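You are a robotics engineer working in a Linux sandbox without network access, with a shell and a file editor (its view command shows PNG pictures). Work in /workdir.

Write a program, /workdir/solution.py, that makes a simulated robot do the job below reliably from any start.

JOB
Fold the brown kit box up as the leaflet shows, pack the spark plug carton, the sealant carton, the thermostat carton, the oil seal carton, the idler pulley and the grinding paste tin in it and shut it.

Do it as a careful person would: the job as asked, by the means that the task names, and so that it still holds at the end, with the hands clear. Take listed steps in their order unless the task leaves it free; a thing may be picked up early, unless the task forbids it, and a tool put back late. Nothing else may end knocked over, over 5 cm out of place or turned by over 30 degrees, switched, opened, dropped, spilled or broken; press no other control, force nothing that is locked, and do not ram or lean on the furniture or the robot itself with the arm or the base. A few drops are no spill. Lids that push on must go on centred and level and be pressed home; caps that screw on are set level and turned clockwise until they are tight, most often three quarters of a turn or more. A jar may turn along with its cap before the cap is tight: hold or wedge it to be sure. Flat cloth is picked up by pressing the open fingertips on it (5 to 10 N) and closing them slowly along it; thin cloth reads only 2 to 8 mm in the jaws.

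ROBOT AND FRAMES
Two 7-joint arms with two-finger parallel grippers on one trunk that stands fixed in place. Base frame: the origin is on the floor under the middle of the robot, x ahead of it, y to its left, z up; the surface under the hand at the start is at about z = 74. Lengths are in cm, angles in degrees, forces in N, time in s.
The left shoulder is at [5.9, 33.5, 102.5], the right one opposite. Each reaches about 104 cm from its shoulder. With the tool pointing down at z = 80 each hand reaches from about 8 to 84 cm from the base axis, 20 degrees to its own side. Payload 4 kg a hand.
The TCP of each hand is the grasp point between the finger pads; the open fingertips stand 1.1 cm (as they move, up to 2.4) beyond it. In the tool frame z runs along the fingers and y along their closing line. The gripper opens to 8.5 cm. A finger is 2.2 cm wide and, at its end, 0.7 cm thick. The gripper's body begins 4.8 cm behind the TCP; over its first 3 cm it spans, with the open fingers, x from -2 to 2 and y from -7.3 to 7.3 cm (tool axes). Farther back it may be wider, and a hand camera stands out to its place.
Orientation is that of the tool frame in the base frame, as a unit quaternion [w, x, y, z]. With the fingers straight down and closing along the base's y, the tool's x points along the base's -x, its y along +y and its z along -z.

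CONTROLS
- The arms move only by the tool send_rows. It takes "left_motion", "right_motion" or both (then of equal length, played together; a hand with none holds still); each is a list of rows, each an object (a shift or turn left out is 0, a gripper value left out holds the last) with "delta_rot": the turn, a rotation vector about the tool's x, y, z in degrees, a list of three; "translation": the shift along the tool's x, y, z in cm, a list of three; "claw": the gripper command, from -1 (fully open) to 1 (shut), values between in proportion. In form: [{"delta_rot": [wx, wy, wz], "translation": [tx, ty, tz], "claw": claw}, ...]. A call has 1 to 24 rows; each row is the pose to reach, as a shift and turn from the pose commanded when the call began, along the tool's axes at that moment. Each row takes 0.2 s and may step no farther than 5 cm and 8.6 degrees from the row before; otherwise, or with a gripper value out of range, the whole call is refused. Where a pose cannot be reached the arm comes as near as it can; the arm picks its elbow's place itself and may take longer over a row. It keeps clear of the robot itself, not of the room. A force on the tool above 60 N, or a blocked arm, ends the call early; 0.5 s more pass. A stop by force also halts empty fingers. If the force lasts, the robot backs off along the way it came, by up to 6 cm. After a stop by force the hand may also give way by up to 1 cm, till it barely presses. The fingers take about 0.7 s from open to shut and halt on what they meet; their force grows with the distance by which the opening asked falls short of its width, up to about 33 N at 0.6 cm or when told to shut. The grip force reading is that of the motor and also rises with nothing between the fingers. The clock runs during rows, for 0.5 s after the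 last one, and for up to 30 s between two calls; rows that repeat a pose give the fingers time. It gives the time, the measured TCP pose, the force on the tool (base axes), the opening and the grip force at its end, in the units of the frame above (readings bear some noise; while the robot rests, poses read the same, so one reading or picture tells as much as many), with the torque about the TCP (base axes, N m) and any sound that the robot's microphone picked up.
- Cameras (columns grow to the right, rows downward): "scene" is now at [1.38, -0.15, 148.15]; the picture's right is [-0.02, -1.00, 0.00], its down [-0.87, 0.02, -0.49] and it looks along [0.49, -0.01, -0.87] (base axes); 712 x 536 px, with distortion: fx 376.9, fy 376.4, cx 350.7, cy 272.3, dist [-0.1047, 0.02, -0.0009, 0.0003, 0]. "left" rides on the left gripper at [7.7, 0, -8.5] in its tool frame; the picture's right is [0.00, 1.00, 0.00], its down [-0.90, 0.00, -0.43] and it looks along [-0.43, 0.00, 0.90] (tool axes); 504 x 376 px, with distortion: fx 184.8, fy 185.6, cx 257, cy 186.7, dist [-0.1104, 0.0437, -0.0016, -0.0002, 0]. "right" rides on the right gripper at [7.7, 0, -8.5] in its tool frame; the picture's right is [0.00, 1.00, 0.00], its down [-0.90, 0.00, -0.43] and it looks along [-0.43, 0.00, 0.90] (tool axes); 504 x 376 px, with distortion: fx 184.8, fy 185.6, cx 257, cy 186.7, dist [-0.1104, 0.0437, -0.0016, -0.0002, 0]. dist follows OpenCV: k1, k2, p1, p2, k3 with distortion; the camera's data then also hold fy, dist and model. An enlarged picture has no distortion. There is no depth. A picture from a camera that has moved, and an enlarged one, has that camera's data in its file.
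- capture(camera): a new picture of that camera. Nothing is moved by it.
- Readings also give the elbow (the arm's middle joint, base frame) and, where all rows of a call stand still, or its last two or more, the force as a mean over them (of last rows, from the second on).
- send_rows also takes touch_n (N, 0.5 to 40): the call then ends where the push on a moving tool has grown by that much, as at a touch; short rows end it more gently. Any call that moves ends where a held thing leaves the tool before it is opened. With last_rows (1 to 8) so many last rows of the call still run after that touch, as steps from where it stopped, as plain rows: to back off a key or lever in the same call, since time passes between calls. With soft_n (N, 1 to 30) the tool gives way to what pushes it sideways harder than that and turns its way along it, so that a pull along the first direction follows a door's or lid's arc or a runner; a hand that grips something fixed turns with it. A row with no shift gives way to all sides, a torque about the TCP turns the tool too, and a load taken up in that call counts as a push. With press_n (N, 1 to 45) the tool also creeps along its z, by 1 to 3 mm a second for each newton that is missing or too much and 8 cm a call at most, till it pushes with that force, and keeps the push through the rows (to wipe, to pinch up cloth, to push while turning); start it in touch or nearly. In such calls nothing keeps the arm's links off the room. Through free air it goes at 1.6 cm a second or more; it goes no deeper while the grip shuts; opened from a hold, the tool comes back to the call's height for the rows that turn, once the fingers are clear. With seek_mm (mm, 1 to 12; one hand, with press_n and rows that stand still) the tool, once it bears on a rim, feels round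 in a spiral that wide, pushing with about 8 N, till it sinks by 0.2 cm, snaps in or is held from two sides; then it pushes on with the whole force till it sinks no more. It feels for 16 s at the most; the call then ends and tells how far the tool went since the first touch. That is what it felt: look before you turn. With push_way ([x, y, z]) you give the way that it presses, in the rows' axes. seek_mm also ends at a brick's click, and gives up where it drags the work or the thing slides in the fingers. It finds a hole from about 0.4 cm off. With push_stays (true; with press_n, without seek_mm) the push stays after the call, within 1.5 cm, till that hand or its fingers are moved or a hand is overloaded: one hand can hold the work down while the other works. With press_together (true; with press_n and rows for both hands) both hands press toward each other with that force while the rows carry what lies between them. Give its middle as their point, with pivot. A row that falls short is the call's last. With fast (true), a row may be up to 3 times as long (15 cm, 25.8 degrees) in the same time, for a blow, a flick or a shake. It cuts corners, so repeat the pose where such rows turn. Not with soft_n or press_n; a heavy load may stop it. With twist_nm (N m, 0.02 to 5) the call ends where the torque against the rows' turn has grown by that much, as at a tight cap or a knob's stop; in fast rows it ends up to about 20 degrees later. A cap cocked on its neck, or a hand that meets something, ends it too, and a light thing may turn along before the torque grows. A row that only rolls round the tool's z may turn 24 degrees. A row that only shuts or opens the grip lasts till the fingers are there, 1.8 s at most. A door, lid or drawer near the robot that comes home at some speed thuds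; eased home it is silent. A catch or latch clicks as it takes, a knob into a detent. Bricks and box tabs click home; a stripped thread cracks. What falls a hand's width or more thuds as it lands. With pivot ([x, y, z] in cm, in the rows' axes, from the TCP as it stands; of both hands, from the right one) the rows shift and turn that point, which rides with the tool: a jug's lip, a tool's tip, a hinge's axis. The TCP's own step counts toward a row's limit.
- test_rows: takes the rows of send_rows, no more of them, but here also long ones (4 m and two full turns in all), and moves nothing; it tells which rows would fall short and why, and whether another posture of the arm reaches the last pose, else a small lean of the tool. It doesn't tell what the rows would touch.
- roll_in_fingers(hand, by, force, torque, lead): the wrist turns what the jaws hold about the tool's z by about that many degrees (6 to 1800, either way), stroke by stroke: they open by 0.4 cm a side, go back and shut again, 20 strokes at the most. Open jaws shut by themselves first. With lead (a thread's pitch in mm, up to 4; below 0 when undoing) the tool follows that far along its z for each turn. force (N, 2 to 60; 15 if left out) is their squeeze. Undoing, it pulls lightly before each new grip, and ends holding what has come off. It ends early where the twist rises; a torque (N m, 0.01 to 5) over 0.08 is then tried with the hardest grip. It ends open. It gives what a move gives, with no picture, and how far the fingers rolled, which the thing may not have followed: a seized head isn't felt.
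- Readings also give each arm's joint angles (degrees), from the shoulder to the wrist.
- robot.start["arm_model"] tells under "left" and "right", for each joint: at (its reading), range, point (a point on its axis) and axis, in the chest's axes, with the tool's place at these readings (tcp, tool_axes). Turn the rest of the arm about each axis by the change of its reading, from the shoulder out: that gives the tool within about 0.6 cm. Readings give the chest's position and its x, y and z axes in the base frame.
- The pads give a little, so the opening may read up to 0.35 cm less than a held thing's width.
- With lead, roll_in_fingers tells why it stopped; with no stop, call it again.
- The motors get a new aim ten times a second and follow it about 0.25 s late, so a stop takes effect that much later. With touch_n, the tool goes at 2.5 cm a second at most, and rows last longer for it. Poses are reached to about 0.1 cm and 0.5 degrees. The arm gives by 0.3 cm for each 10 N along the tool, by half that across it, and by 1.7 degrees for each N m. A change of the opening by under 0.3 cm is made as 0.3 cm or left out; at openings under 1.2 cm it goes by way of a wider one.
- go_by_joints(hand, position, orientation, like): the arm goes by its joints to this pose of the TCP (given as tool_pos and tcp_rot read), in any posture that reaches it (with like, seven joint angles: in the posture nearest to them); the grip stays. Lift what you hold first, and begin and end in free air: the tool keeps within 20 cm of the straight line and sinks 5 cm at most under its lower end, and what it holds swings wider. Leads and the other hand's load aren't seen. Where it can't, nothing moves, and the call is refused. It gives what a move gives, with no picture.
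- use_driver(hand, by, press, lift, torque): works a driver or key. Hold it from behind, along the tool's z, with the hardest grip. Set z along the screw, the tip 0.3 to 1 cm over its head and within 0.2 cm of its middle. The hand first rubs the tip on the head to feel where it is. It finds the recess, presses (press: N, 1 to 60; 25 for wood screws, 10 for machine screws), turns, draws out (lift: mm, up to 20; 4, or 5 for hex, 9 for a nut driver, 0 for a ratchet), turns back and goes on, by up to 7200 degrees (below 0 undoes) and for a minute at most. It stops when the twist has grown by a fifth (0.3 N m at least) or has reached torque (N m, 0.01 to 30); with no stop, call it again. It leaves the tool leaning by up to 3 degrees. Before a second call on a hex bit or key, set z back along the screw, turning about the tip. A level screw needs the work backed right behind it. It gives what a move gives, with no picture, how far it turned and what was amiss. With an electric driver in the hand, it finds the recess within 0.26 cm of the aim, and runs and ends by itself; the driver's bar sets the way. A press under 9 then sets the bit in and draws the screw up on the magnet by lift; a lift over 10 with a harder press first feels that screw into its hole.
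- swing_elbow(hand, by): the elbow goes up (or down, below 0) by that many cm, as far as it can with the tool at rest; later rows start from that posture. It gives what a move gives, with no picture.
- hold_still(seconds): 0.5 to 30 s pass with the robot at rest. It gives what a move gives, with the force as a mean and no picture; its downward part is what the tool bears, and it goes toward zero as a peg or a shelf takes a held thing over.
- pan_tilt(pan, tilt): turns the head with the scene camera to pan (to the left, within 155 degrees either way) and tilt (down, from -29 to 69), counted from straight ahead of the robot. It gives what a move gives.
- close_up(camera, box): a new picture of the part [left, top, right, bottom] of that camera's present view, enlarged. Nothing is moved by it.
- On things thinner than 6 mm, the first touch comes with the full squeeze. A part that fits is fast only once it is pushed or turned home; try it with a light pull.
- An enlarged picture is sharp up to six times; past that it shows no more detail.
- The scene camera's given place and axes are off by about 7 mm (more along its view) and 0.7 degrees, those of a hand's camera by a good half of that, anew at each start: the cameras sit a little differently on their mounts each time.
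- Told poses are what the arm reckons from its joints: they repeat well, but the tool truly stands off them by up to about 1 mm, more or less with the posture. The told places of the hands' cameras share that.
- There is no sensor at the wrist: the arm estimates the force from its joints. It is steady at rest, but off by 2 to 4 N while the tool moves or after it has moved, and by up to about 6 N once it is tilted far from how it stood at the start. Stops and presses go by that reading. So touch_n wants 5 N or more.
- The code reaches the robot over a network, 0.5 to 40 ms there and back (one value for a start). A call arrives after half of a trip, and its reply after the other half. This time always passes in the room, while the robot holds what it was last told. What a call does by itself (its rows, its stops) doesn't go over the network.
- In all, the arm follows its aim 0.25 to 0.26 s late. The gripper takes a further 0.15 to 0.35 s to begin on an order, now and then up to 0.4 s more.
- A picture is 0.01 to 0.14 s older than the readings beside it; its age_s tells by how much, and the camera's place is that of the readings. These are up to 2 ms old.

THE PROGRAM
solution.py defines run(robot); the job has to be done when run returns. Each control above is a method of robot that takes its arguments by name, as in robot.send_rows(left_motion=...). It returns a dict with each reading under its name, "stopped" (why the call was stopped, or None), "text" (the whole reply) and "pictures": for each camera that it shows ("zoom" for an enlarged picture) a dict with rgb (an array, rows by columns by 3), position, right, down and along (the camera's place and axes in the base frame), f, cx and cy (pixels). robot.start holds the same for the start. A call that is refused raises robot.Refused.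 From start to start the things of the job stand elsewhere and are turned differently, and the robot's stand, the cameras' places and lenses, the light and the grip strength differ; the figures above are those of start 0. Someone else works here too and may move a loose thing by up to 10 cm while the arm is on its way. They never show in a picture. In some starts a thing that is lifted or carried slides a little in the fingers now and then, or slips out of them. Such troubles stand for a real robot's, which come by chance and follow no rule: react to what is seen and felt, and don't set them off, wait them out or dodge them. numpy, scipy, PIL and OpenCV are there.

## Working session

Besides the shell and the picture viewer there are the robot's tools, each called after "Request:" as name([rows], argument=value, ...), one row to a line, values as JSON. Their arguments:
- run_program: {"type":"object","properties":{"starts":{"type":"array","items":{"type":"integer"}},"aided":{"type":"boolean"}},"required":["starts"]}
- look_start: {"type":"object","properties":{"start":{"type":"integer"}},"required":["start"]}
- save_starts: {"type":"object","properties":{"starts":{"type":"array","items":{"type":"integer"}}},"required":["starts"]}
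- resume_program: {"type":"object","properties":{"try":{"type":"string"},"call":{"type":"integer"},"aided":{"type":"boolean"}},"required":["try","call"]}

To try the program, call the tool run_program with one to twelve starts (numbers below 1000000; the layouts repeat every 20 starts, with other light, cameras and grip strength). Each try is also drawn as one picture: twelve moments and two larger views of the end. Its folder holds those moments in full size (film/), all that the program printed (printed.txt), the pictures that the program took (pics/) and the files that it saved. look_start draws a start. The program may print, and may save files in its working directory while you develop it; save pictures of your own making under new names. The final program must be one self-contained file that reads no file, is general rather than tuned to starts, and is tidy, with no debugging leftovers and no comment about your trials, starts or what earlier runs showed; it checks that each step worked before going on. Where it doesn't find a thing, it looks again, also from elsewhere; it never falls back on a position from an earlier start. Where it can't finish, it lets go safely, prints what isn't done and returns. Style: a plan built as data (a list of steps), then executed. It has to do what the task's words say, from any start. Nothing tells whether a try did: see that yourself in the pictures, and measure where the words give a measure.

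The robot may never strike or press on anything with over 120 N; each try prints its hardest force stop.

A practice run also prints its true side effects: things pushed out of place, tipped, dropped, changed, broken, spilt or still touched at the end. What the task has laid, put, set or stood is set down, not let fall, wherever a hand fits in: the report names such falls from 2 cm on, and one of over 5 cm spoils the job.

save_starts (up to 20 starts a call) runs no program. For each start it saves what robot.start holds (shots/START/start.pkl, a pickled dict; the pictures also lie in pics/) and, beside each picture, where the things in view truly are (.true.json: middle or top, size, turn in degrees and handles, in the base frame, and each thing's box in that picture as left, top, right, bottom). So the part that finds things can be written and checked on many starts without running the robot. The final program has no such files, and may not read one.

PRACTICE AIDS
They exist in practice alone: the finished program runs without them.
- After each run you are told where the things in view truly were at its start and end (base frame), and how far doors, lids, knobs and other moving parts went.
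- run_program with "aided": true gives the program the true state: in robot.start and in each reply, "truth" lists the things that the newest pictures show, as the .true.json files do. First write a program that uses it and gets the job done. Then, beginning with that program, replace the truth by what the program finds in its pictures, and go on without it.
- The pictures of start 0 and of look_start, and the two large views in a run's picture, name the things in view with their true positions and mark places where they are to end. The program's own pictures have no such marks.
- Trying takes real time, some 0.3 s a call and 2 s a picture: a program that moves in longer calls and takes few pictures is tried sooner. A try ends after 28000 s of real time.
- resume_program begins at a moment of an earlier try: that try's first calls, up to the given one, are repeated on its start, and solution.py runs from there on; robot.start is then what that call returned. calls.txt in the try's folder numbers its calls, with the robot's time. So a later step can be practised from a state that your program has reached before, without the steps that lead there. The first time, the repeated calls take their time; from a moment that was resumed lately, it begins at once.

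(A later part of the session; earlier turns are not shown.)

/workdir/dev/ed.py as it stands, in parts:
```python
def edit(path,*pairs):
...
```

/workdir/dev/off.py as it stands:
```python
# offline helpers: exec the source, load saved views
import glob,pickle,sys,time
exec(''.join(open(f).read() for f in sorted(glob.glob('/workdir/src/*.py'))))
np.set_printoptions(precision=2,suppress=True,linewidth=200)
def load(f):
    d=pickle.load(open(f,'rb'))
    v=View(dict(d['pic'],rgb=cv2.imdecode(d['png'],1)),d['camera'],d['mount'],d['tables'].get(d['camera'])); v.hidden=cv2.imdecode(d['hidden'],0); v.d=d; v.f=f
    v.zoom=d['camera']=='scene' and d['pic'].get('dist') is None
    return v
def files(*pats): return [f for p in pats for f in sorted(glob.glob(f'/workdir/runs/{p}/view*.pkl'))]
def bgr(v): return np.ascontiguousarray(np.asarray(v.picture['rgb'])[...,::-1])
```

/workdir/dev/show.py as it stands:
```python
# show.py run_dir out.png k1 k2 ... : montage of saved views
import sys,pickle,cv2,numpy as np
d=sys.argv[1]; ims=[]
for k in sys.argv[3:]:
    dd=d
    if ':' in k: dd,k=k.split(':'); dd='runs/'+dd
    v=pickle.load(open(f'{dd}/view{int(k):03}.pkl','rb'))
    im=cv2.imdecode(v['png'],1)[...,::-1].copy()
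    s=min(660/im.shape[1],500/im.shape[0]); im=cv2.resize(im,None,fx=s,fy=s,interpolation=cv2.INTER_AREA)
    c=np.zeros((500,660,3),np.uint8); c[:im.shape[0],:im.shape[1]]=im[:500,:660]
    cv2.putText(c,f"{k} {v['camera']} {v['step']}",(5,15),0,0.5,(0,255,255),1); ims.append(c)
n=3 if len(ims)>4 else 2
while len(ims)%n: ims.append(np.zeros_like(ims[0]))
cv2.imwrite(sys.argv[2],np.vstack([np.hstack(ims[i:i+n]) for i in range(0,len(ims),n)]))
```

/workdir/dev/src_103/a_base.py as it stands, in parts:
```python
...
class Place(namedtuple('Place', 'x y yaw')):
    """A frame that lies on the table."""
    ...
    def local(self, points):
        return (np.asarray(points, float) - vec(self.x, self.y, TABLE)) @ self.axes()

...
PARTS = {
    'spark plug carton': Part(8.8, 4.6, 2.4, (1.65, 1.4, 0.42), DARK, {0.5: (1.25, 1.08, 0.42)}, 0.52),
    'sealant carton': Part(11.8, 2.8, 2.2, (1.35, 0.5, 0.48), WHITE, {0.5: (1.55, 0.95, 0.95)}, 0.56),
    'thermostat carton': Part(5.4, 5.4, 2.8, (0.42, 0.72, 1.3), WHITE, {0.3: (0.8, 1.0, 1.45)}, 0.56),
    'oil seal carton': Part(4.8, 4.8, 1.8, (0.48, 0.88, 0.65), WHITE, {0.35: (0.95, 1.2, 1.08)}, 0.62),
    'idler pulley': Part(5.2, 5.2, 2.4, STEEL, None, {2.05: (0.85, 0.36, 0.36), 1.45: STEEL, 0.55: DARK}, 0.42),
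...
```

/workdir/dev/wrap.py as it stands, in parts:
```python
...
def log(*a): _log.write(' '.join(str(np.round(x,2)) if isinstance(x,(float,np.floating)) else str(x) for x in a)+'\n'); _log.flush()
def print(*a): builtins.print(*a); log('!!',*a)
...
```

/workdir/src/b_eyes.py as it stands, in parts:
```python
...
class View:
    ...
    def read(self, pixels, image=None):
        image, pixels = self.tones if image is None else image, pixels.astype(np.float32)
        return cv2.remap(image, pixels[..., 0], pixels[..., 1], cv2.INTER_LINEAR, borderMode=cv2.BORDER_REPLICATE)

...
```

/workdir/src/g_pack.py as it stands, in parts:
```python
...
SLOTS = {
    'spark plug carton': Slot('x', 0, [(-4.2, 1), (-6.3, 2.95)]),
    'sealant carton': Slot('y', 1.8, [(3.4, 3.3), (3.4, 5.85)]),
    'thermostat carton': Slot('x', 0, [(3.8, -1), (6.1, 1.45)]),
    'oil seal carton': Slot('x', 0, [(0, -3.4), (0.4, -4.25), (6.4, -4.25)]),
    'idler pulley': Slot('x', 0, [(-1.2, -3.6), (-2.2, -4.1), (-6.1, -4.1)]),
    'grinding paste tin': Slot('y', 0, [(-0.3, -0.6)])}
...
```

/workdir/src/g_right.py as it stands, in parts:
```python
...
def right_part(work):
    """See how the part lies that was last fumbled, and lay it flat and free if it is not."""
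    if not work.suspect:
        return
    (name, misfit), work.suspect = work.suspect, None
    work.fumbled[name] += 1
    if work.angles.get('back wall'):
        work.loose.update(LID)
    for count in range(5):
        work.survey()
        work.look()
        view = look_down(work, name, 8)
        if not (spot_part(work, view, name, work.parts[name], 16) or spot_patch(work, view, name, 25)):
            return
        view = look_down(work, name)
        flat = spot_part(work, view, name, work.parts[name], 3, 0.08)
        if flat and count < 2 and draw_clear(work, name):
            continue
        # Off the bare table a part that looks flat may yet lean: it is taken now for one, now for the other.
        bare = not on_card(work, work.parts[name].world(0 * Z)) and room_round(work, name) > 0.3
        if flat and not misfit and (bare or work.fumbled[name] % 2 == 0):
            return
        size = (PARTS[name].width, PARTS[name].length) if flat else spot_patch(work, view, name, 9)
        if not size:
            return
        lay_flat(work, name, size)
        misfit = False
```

```bash
cd /workdir; for s in 329 330; do echo == $s; python3 dev/cond.py runs/105_start$s "" | sed -n '/#19/,$p' | cut -c1-600 | head -32; done; ls runs/105_start329/view* | tail -1; grep -n "^#25" -A9 runs/105_start329/log.txt
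```

```text
== 329
#0 err [ 0.01  0.01 -0.14] #1 #2.... [8 idl 0.66 62.1,-45.8]. #3 #4.. #5 #6.... [15 idl 0.66 62.1,-45.8]. #7 #8 #9 #10 #11 #12 #13 #14 #15 #16 #17 #18 #19.
    INJECT spark plug carton [-9.73 20.98 13.03]
!! pack the spark plug carton: the held thing left the tool (injected) <look55 0.56 mv[0.61, -0.11, -0.19] e[0.77, 0.2, 0.05]>..
    194 442s |l tip[-6.4 20.3  2.6] F[-1.  1.  0.] w0.00 stopped in row 8 (left hand): the force on the tool changed by as much as was asked; the c <look61 0.57 mv[2.31, -0.39, -3.0] e[0.78, 0.2, -0.03]>. [63 spa 0.72 53.5,9.2 e[1.3, 0.3, 0.0]]
    206 464s |l tip[-5.1 20.5  2.6] F[-2. -0.  1.] w0.00 stopped in row 7 (left hand): the force on the tool changed by as much as was asked; the c <look67 0.58 mv[0.57, -1.92, -6.02] e[0.85, 0.28, 0.21]>. [69 spa 0.72 56.2,7.8 e[1.2, 0.4, 0.0]]
    grip [ 0.   0.   0.  -3.5  1.   3.6] <look71 1.00 mv[-0.86, -0.5, -0.4] e[-0.01, -0.12, -0.26]>...
    237 520s |l tip[-1.5 34.1 13.1] F[-3.  1. -1.] w1.89 stopped in row 9 (left hand): the held thing left the tool; the commanded pose is now the
!! pack the spark plug carton: stopped in row 9 (left hand): the held thing left the tool; the commanded pose is now the measured one..... #20.
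    INJECT sealant carton [ 5.02 20.91 13.03]
!! pack the sealant carton: the held thing left the tool (injected) [90 sea 0.62 64.4,4.1 e[0.1, -0.4, 0.0] z1.7 tilt90] [91 sea NO 0.57 64.4,4.1 e[0.1, -0.4, 0.0] z1.7 tilt90]
    patch 91 sealant [ 1.5 11.8] at [ 3.9 19.1] err [-0.  -0.2] z1.7 tilt 90
    grip [0.  0.  0.  0.  1.6 2.3]
    293 620s |l tip[ 4.1 19.8 13. ] F[-3.  1. -0.] w0.00 stopped in row 6 (left hand): the held thing left the tool; the commanded pose is now the
!! pack the sealant carton: stopped in row 6 (left hand): the held thing left the tool; the commanded pose is now the measured one [94 sea 0.64 64.,3.6 e[0.1, -0.6, 0.0] z1.7 tilt90] [95 sea NO 0.57 64.,3.6 e[0.1, -0.6, 0.0] z1.7 tilt90]
    patch 95 sealant [ 1.5 11.8] at [ 3.5 18.7] err [-0.1 -0.2] z1.7 tilt 90
    grip [0.  0.  0.  0.  1.6 2.3]
    310 656s |l tip[ 6.5 38.4  1.3] F[-2.  1. -0.] w2.21 stopped in row 8 (left hand): the force on the tool changed by as much as was asked; the c [98 sea 0.68 70.,22.7 z1.4 tilt90] [99 sea NO 0.63 70.,22.7 z1.4 tilt90]
    patch 99 sealant [ 1.5 11.6] at [ 6.4 38.2] err [-0.  -0.2] z1.4 tilt 90
    grip [0.  0.  0.  0.  1.6 2.3]
    324 687s |l tip[ 6.7 38.6  1.6] F[-2.  1.  1.] w2.21 stopped in row 8 (left hand): the force on the tool changed by as much as was asked; the c [102 sea 0.68 70.3,22.7 e[0.2, -0.4, 0.0] z1.4 tilt90] [103 sea NO 0.64 70.3,22.7 e[0.2, -0.4, 0.0] z1.4 tilt90]
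    patch 103 sealant [ 1.4 11.6] at [ 6.5 38.4] err [-0.1 -0.2] z1.4 tilt 90
    grip [0.  0.  0.  0.  1.6 2.2]
    338 718s |l tip[ 6.5 38.4  1.5] F[-2.  0.  0.] w2.21 stopped in row 8 (left hand): the force on the tool changed by as much as was asked; the c [106 sea 0.68 70.1,22.6 e[0.1, -0.4, 0.0] z1.4 tilt90] [107 sea NO 0.63 70.1,22.6 e[0.1, -0.4, 0.0] z1.4 tilt90]
    patch 107 sealant [ 1.4 11.6] at [ 6.5 38.2] err [-0.1 -0.3] z1.4 tilt 90
    grip [0.  0.  0.  0.  1.6 2.2]
    352 748s |l tip[ 6.5 38.4  1.6] F[-3.  0. -0.] w2.21 stopped in row 8 (left hand): the force on the tool changed by as much as was asked; the c [110 sea 0.67 70.1,22.6 e[0.2, -0.4, -1.0] z1.4 tilt90] [111 sea NO 0.63 70.1,22.6 e[0.2, -0.4, -1.0] z1.4 tilt90]
    patch 111 sealant [ 1.4 11.6] at [ 6.4 38.1] err [-0.1 -0.3] z1.4 tilt 90
    grip [0.  0.  0.  0.  1.6 2.2]
    366 778s |l tip[ 6.6 38.6  1.6] F[-2.  1.  1.] w2.21 stopped in row 8 (left hand): the force on the tool changed by as much as was asked; the c [112 sea 0.61 70.1,22.8 z1.4 tilt90] [115 sea 0.65 2.9,3.5 z1.7 tilt90] [117 sea 0.68 3.4,6. z1.7 tilt90] #21... #22... #23.
    INJECT idler pulley [  2.05 -11.72   9.  ]
!! pack the idler pulley: the held thing left the tool (injected) [134 idl 0.65 57.4,-24.8]. [138 idl 0.62 57.5,-28.2] [139 idl 0.65 57.4,-28.2] [140 idl 0.50 57.5,-28.2].. #24.. #25 [151 spa 0.63 -6.5,3.1] [151 sea 0.54 3.3,5.8 z1.7 tilt90].... #26 #27 #28 #29 <look158 0.72 mv[-0.02, -0.04, 0.09] e[0.02, -0.12, 0.14]> <look161 0.64 mv[-0.09, -0.09, 0.72] e[-0.04, -0.07, -0.32]> 2.6>18.5 #30 87.8>86.0
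END 1063.8 FW=90 wt=82 iw=97 lid=88 flap=91 nwing=91 nfe=90 fwing=88
== 330
!! clear the way: the fingers hold 0.0 cm, which is not the spark plug carton.. #5 #6.... [18 idl 0.61 59.4,-36.5]. #7 #8 #9 #10 #11 #12 #13 #14 #15 #16 #17 #18 #19.
    INJECT spark plug carton [-8.32 20.72 13.61]
!! pack the spark plug carton: the held thing left the tool (injected) <look58 0.60 mv[0.54, 0.51, 1.43] e[0.57, 0.37, -0.14]> [59 spa NO 0.37 35.8,10. e[-2.5, -1.1, -14.0] z2.6 tilt90]
    patch 59 spark p [ 2.3 10. ] at [-4.6 18.1] err [ 0.7 -0.4] z2.6 tilt 90 [60 spa NO 0.36 39.,10.7 e[0.7, -0.4, 0.0] z2.6 tilt90]
    patch 60 spark p [2.2 9.6] at [-4.7 18.4] err [ 0.5 -0.1] z2.6 tilt 90
    grip [0.  0.  0.  0.  2.4 1.2] [63 spa 0.82 32.9,33.3 e[0.1, 2.2, -3.0] z2.6 tilt140] [64 spa 0.80 33.3,33.2 e[0.5, 2.1, -3.0] z2.6 tilt140] [65 spa 0.79 33.1,33.6 e[0.3, 2.5, -3.0] z2.6 tilt140] [68 spa 0.81 -4.3,1.2 z1.5 tilt180] [70 spa 0.75 -6.4,3. z1.5 tilt180] #20.
    INJECT sealant carton [ 9.88 22.   13.62]
!! pack the sealant carton: the held thing left the tool (injected) [75 sea 0.64 58.2,12.1 e[1.3, -1.0, 4.0] z3.7 tilt29] [76 sea 0.73 56.7,13.7 e[-0.2, 0.6, 1.0] z3.7 tilt29]
    grip [180.    0.    0.   -1.8   1.6   3.6]
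!! pack the sealant carton: the fingers hold 3.3 cm, which is not the sealant carton [79 sea 0.73 57.3,12.8 e[0.1, -0.6, 8.0] z3.6 tilt28] [80 sea 0.73 57.7,13.6 e[0.5, 0.2, 0.0] z3.6 tilt28]
    grip [180.    0.    0.    0.    1.6   3.6]
!! pack the sealant carton: the fingers hold 3.3 cm, which is not the sealant carton [83 sea 0.71 57.7,12.9 e[0.3, -0.8, 8.0] z3.6 tilt27] [84 sea 0.73 58.,13.8 e[0.6, 0.1, -1.0] z3.6 tilt27]
    grip [180.    0.    0.    0.    1.6   3.6]
!! pack the sealant carton: the fingers hold 3.2 cm, which is not the sealant carton [87 sea 0.71 58.,13.4 e[0.3, -0.7, 7.0] z3.5 tilt27] [88 sea 0.73 58.3,14.2 e[0.6, 0.1, 0.0] z3.5 tilt27]
    grip [180.    0.    0.    0.    1.6   3.6]
!! pack the sealant carton: the fingers hold 3.2 cm, which is not the sealant carton..
    grip [180.    0.    0.    0.    1.6   3.6]
    320 695s |l tip[11.8 37.3  1.6] F[-1. -1.  1.] w2.79 stopped in row 8 (left hand): the force on the tool changed by as much as was asked; the c..... #21... #22... #23.
    INJECT idler pulley [  3.32 -11.31   9.  ]
    401 830s |r tip[ 1.9 -8.7  9. ] F[-1. -1. -1.] w0.00 heard: thud
!! pack the idler pulley: the held thing left the tool (injected) [119 idl 0.63 48.5,-19.6]. [123 idl 0.64 48.5,-23.4] [124 idl 0.64 48.4,-23.4] [125 idl 0.51 48.5,-23.4].. #24.. #25 [136 spa 0.72 -6.4,3.1 z1.5 tilt180] [136 sea 0.58 3.3,5.9].... #26 #27 #28 #29 <look143 0.72 mv[-0.0, -0.02, 0.11] e[0.11, -0.18, -0.11]> <look146 0.64 mv[-0.08, -0.04, 0.62] e[0.03, -0.18, -0.23]> 2.3>17.0 #30 92.4>89.0
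END 992.8 FW=90 wt=84 iw=95 lid=92 flap=87 nwing=92 nfe=90 fwing=93
runs/105_start329/view166.pkl
299:#25 see that all is packed call 497 t=988
300-    look 150 agree 0.99 moved [ 0.01 -0.    0.01] err [ 0.05 -0.09  0.01]
301-    part 151 spark p True score 0.63 at [-6.5  3.1] err [-0.1  0.2  0. ] z1.5 tilt 0
302-    part 151 sealant True score 0.54 at [3.3 5.8] err [-0.1  0.2  1. ] z1.7 tilt 90
303-    part 151 thermos True score 0.75 at [6.  1.4] err [-0.1  0.2 -0.4] z1.7 tilt 0
304-    part 151 oil sea True score 0.70 at [ 6.3 -4.6] err [-0.  -0.2  1. ] z1.2 tilt 0
305-    part 151 idler p True score 0.74 at [-6.1 -4.1] err [-0.2  0.   0. ] z1.5 tilt 0
306-    part 151 grindin True score 0.88 at [-0.5 -0.7] err [-0.1  0.   0. ] z1.5 tilt 0
307-#26 see that the near wing still stands call 501 t=998
308-    look 152 agree 1.00 moved [-0.    0.    0.01] err [ 0.05 -0.08  0.01]
```

```bash
cd /workdir; sed -n '/#29/,$p' runs/105_start329/log.txt | cut -c1-200; python3 dev/show.py runs/105_start329 /tmp/a.png 151 163 164 165 166 55
```

```text
#29 see that the lid can be got under call 510 t=1002
    look 158 agree 0.72 moved [-0.02 -0.04  0.09] err [ 0.02 -0.12  0.14]
    hinge 158 back wall true 2.6 seen 2.0 | FW=90 wt=83 iw=97 flap=64 nwing=83 nfe=90 fwing=88
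    look 160 agree 0.91 moved [ 0.03  0.04 -0.1 ] err [ 0.05 -0.07  0.04]
    look 161 agree 0.64 moved [-0.09 -0.09  0.72] err [-0.04 -0.07 -0.32]
    hinge 161 back wall true 2.6 seen 18.5 | FW=90 wt=82 iw=97 flap=64 nwing=91 nfe=90 fwing=88
#30 shut the lid call 521 t=1027
    look 163 agree 0.91 moved [ 0.03  0.05 -0.1 ] err [-0.01 -0.02 -0.44]
    look 165 agree 0.97 moved [ 0.01 -0.02  0.03] err [-0.   -0.04 -0.39]
    hinge 165 lid true 87.8 seen 86.0 | FW=90 wt=82 iw=97 lid=88 flap=91 nwing=91 nfe=90 fwing=88
END 1063.8 FW=90 wt=82 iw=97 lid=88 flap=91 nwing=91 nfe=90 fwing=88
```

View /tmp/a.png

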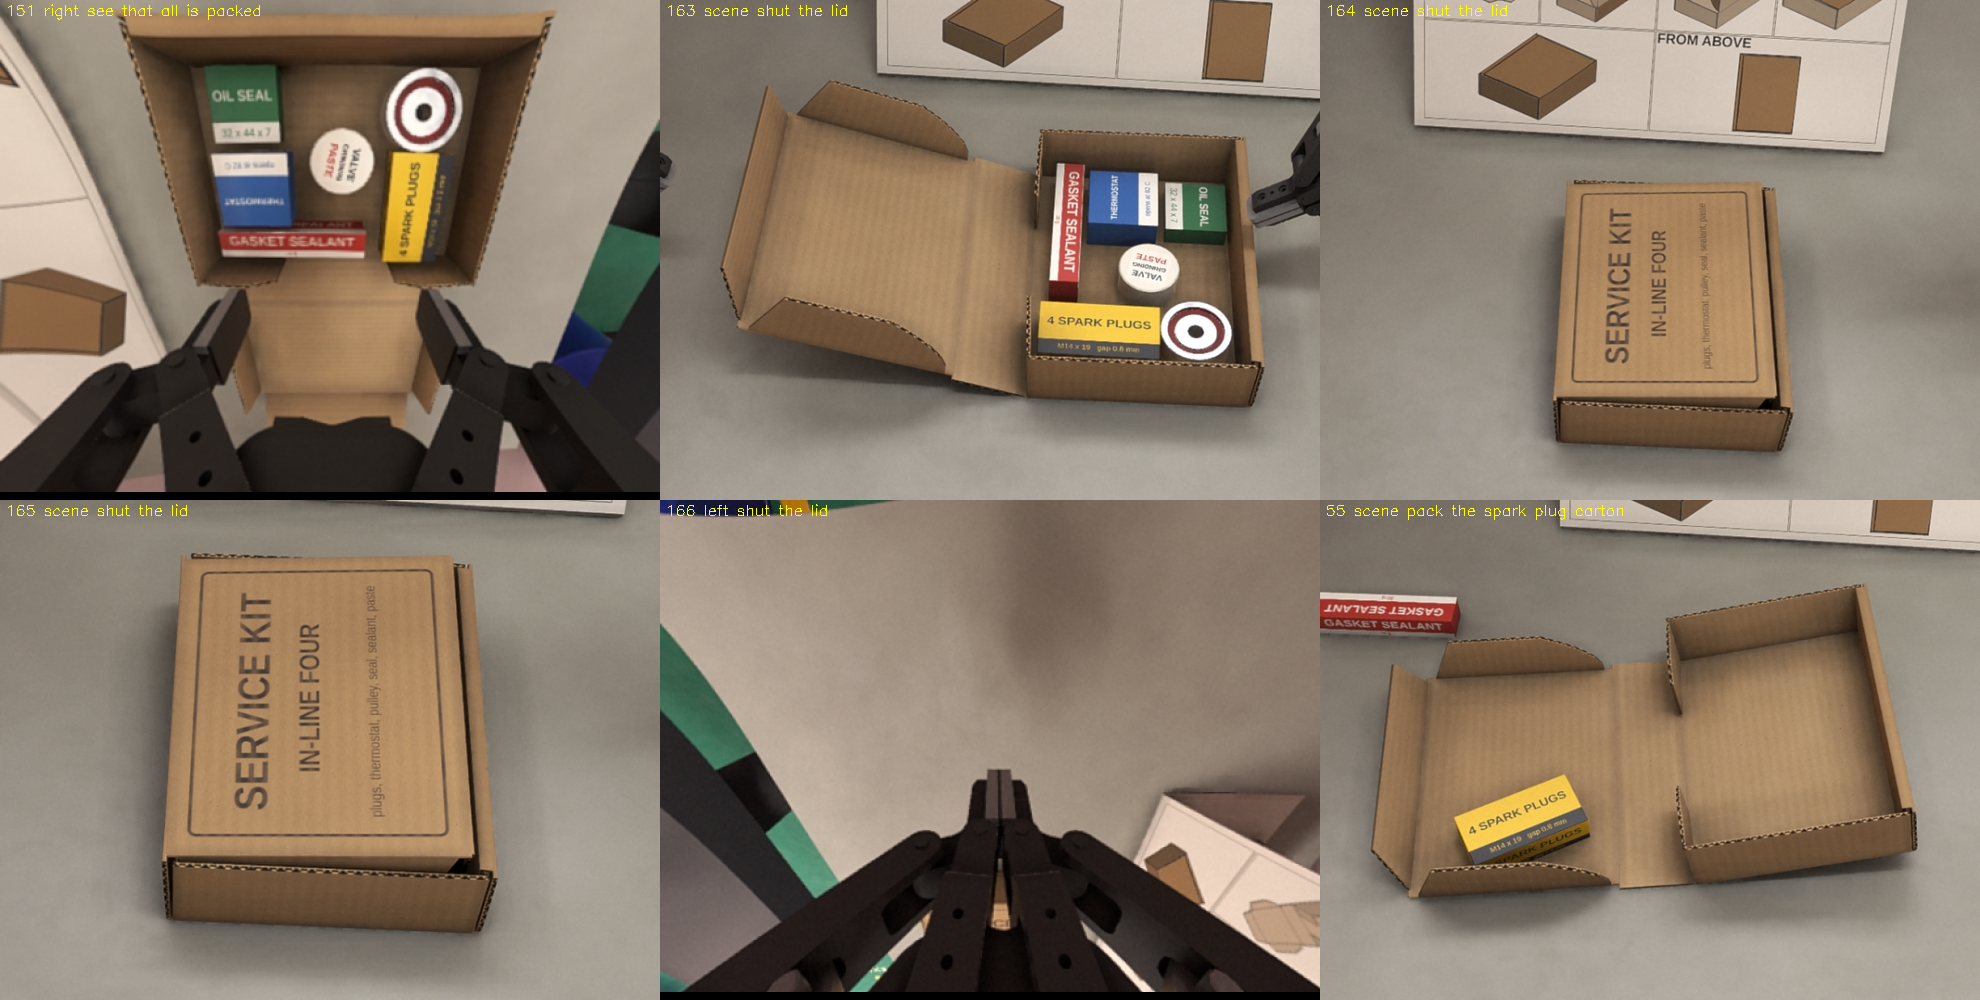

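```bash
cd /workdir; cat > dev/u2.py <<'E'
exec(open('/workdir/dev/off.py').read())
import os
R=[]
for d in sorted(glob.glob('/workdir/runs/*')):
    if int(d.split('/')[-1][:3])<int(sys.argv[1]) or not os.path.exists(d+'/log.txt'): continue
    m=re.search(r'hinge \d+ lid true (\S+)',open(d+'/log.txt').read())
    if not m or m[1]=='None': continue
    for f in sorted(glob.glob(d+'/view*.pkl'))[::-1][:22]:
        v=pickle.load(open(f,'rb'))
        if v['step'].startswith('see that all') and v['tbox'] and all(n in v['truth'] for n in PARTS):
            B=Place(*v['tbox']); R.append([float(m[1])]+[x for n in PARTS for x in B.local(v['truth'][n]['centre'])[:2]]); break
R=np.array(R); print(len(R)); print('lid, spa, sea, the, oil, idl, tin'); print(np.percentile(R,[0,5,25,50,75,95,100],axis=0))
print(R[np.argsort(R[:,0])][:8])
E
python3 dev/u2.py 66
```

```text
89
lid, spa, sea, the, oil, idl, tin
[[44.7  -6.55 -2.59  2.64  5.55  5.83 -4.12 -0.74 -4.55 -6.34 -4.36 -0.57 -0.89]
 [91.48 -6.45 -2.5   2.94  5.61  5.92 -4.05 -0.54 -4.42 -6.26 -4.29 -0.43 -0.77]
 [92.8  -6.37 -2.39  3.18  5.7   6.03 -3.97 -0.36 -4.32 -6.14 -4.18 -0.27 -0.69]
 [93.3  -6.31 -2.16  3.28  5.76  6.06 -3.76 -0.12 -1.68 -6.09  4.41  6.15  1.35]
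 [93.8  -6.24  2.87  3.38  5.84  6.15  1.38  6.4  -1.4  -6.05  4.72  6.35  1.57]
 [94.2  -6.14  2.97  3.53  6.05  6.2   1.5   6.49 -1.3  -5.95  4.82  6.49  1.63]
 [94.6  -6.12  3.    3.63  6.17  6.29  2.09  6.54 -1.28 -5.88  4.87  6.58  1.77]]
[[44.7  -6.19  2.84  3.32  5.68  6.15  1.26  6.54 -4.36 -5.97 -4.27 -0.03 -0.7 ]
 [56.5  -6.27  2.97  3.37  5.66  6.12  1.33  6.35 -4.38 -6.15 -4.03 -0.31 -0.7 ]
 [57.3  -6.35  2.82  3.32  5.94  6.13  1.38  6.42 -4.33 -6.18 -4.08 -0.41 -0.59]
 [87.8  -6.26  2.85  3.56  5.55  6.2   1.18  6.4  -4.55 -5.88 -4.16 -0.4  -0.76]
 [91.4  -6.15  2.83  3.4   5.79  6.17  1.39  6.39 -4.37 -5.95 -4.12  0.03 -0.71]
 [91.6  -6.21  3.    2.88  5.71  6.15  1.51  6.48 -4.1  -5.93 -4.12 -0.12 -0.7 ]
 [91.7  -6.25  2.82  2.92  6.04  5.83  1.69  6.53 -3.73 -5.98 -4.28 -0.01 -0.7 ]
 [91.8  -6.39  2.9   3.22  5.8   6.06  1.49  6.34 -4.4  -6.17 -4.19 -0.08 -0.7 ]]
```

```bash
cd /workdir; for d in 104_start325 105_start326 105_start324 105_start330; do echo == $d; grep -n -B9 -A4 '^!! clear the way' runs/$d/log.txt | cut -c1-190; done
```

```text
== 104_start325
10-    part 8 oil sea True score 0.80 at [ 43.8 -49.6] err [ 0.1 -0.2  0. ] z0.9 tilt 0
11-    part 8 idler p True score 0.56 at [ 68.8 -46.6] err [ 0. -0.  0.] z1.2 tilt 0
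12-    part 8 grindin True score 0.80 at [45.4 22.2] err [-0.  -0.2  0. ] z1.2 tilt 0
13-#3 choose where to fold call 19 t=43
14-    box [ 49.98 -21.   -12.23] edge [ 32.03 -22.21   0.  ] leaflet [ 80.26 -10.2   -7.5 ] station [ 53.5 -14.    3. ] 1
15-#4 clear the way call 19 t=43
16-    part 10 sealant True score 0.84 at [54.7 24. ] err [ 0.  -0.1  0. ] z1.1 tilt 0
17-    23 61s  |l tip[-4.9 46.8  2.2] F[-3. -2.  4.] w5.38 stopped in row 4 (left hand): the force on the tool changed by as much as was asked; the c
18-      held 23 [6.7 3.1 1.1] yaw 6 tilt 0 w5.38 [-3. -1.  4.]
19:!! clear the way: stopped in row 4 (left hand): the force on the tool changed by as much as was asked; the commanded pose now lies on the row's line, as far along as the tool got
20-    part 11 sealant True score 0.79 at [59.1 31.9] err [ 0.  -0.1  0. ] z1.1 tilt 0
21-    part 12 sealant True score 0.83 at [59.2 32. ] err [ 0.1 -0.   0. ] z1.1 tilt 0
22-    33 82s  |l tip[-2.3 53.7  2.2] F[-0. -2.  4.] w0.00 stopped in row 8 (left hand): the force on the tool changed by as much as was asked; the c
23-    part 13 sealant True score 0.80 at [56.9 31.8] err [ 0.1 -0.1  0. ] z1.1 tilt 0
== 105_start326
10-    part 8 oil sea True score 0.77 at [ 53.6 -59.8] err [ 0.  0. -1.] z0.9 tilt 0
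11-    part 8 idler p True score 0.44 at [ 82.4 -51.2] err [-0.1  0.   0. ] z1.2 tilt 0
12-    part 8 grindin True score 0.79 at [49.4 21.5] err [0.2 0.  0. ] z1.2 tilt 0
13-#3 choose where to fold call 19 t=44
14-    box [ 56.67 -18.35   7.42] edge [ 42.1  -26.95   0.  ] leaflet [ 82.18 -16.07   3.  ] station [ 55. -13.   0.] 1
15-#4 clear the way call 19 t=44
16-    part 10 grindin True score 0.79 at [49.4 21.6] err [0.2 0.1 0. ] z1.2 tilt 0
17-    23 62s  |l tip[-2.  40.6  2.4] F[1. 1. 4.] w7.25 stopped in row 4 (left hand): the force on the tool changed by as much as was asked; the c
18-      held 23 [-0.7  5.5  1.2] yaw -31 tilt 0 w7.25 [1. 2. 4.]
19:!! clear the way: stopped in row 4 (left hand): the force on the tool changed by as much as was asked; the commanded pose now lies on the row's line, as far along as the tool got
20-    look 12 agree 1.00 moved [-0.    0.    0.01] err [ 0.07  0.05 -0.23]
21-    MOVED grinding paste tin [49.2, 21.5, 75.2] [55.0, 22.4, 75.2]
22-    part 13 grindin True score 0.86 at [55.1 22.4] err [0.1 0.  0. ] z1.2 tilt 0
23-    part 14 grindin True score 0.88 at [55.1 22.4] err [0.1 0.  0. ] z1.2 tilt 0
== 105_start324
10-    part 8 oil sea True score 0.80 at [ 36.4 -50.5] err [-0.4 -0.   0. ] z0.9 tilt 0
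11-    part 8 idler p True score 0.72 at [ 57.1 -42.2] err [-0.3 -0.1  0. ] z1.2 tilt 0
12-    part 8 grindin True score 0.72 at [41.5  8.5] err [-0.1 -0.   0. ] z1.2 tilt 0
13-#3 choose where to fold call 19 t=49
14-    box [ 52.42 -18.45 -24.83] edge [ 31.83 -18.46  -0.5 ] leaflet [ 79.78 -10.84 -15.  ] station [ 51. -10.   0.] -1
15-#4 clear the way call 19 t=49
16-    part 10 thermos True score 0.82 at [ 36.8 -37. ] err [-0.2 -0.1 -2. ] z1.4 tilt 0
17-      held 23 [ 5.3 -3.5  0.3] yaw 0 tilt 0 w8.00 [-1. -0. -2.]
18-      held 24 [ 5.3 -3.6 -0.8] yaw 0 tilt 0 w0.00 [-1. -1. -2.]
19:!! clear the way: the fingers hold 0.0 cm, which is not the thermostat carton
20-    look 12 agree 1.00 moved [-0.  0.  0.] err [-0.19 -0.05 -0.66]
21-    MOVED thermostat carton [37.0, -36.9, 75.4] [38.7, -43.1, 75.4]
22-    part 13 thermos True score 0.80 at [ 38.5 -43.2] err [-0.2 -0.1 -1. ] z1.4 tilt 0
23-    part 14 thermos True score 0.83 at [ 38.5 -43.2] err [-0.2 -0.1  0. ] z1.4 tilt 0
== 105_start330
10-    part 8 oil sea True score 0.79 at [ 46.7 -35.7] err [-0.1 -0.1 -1. ] z0.9 tilt 0
11-    part 8 idler p True score 0.60 at [ 59.4 -36.5] err [-0.2 -0.2  0. ] z1.2 tilt 0
12-    part 8 grindin True score 0.82 at [40.7 39.9] err [ 0.3 -0.1  0. ] z1.2 tilt 0
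13-#3 choose where to fold call 19 t=51
14-    box [44.54 -7.06  6.22] edge [ 22.13 -11.84  -0.5 ] leaflet [64.42  2.55 -1.5 ] station [43. -8.  0.] -1
15-#4 clear the way call 19 t=51
16-    part 10 spark p True score 0.78 at [35.  29.8] err [0.3 0.  0. ] z1.2 tilt 0
17-      held 23 [7.2 7.2 0.2] yaw -2 tilt 0 w7.20 [-1. -2.  1.]
18-      held 24 [ 7.2  7.2 -0.7] yaw -2 tilt 0 w0.00 [-1. -2.  1.]
19:!! clear the way: the fingers hold 0.0 cm, which is not the spark plug carton
20-    look 12 agree 1.00 moved [ 0.01 -0.    0.  ] err [ 0.05 -0.07 -0.44]
21-    MOVED spark plug carton [34.7, 29.8, 75.2] [29.0, 38.1, 75.2]
22-    part 13 spark p True score 0.75 at [29.2 38. ] err [ 0.2 -0.1  0. ] z1.2 tilt 0
23-    part 14 spark p True score 0.79 at [29.2 37.9] err [ 0.2 -0.2  0. ] z1.2 tilt 0
```

```bash
cd /workdir; python3 - <<'E'
exec(open('dev/ed.py').read())
edit('src/g_pack.py',
("[(-4.2, 1), (-6.3, 2.95)]","[(-4.2, 1), (-6.3, 3.1)]"),
("[(3.4, 3.3), (3.4, 5.85)]","[(3.4, 3.3), (3.4, 5.95)]"),
("[(3.8, -1), (6.1, 1.45)]","[(3.8, -1), (6.1, 1.6)]"),
("[(0, -3.4), (0.4, -4.25), (6.4, -4.25)]","[(0, -3.4), (0.4, -4.15), (6.4, -4.15), (6.4, -3.85)]"),
("[(-1.2, -3.6), (-2.2, -4.1), (-6.1, -4.1)]","[(-1.2, -3.6), (-2.2, -4.05), (-6.1, -4.05), (-6.1, -3.9)]"))
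edit('src/g_right.py',('count in range(5)','count in range(4)'))
E
python3 dev/mk.py "save=1"; cp -r src dev/src_106
```

```text
(no output)
```

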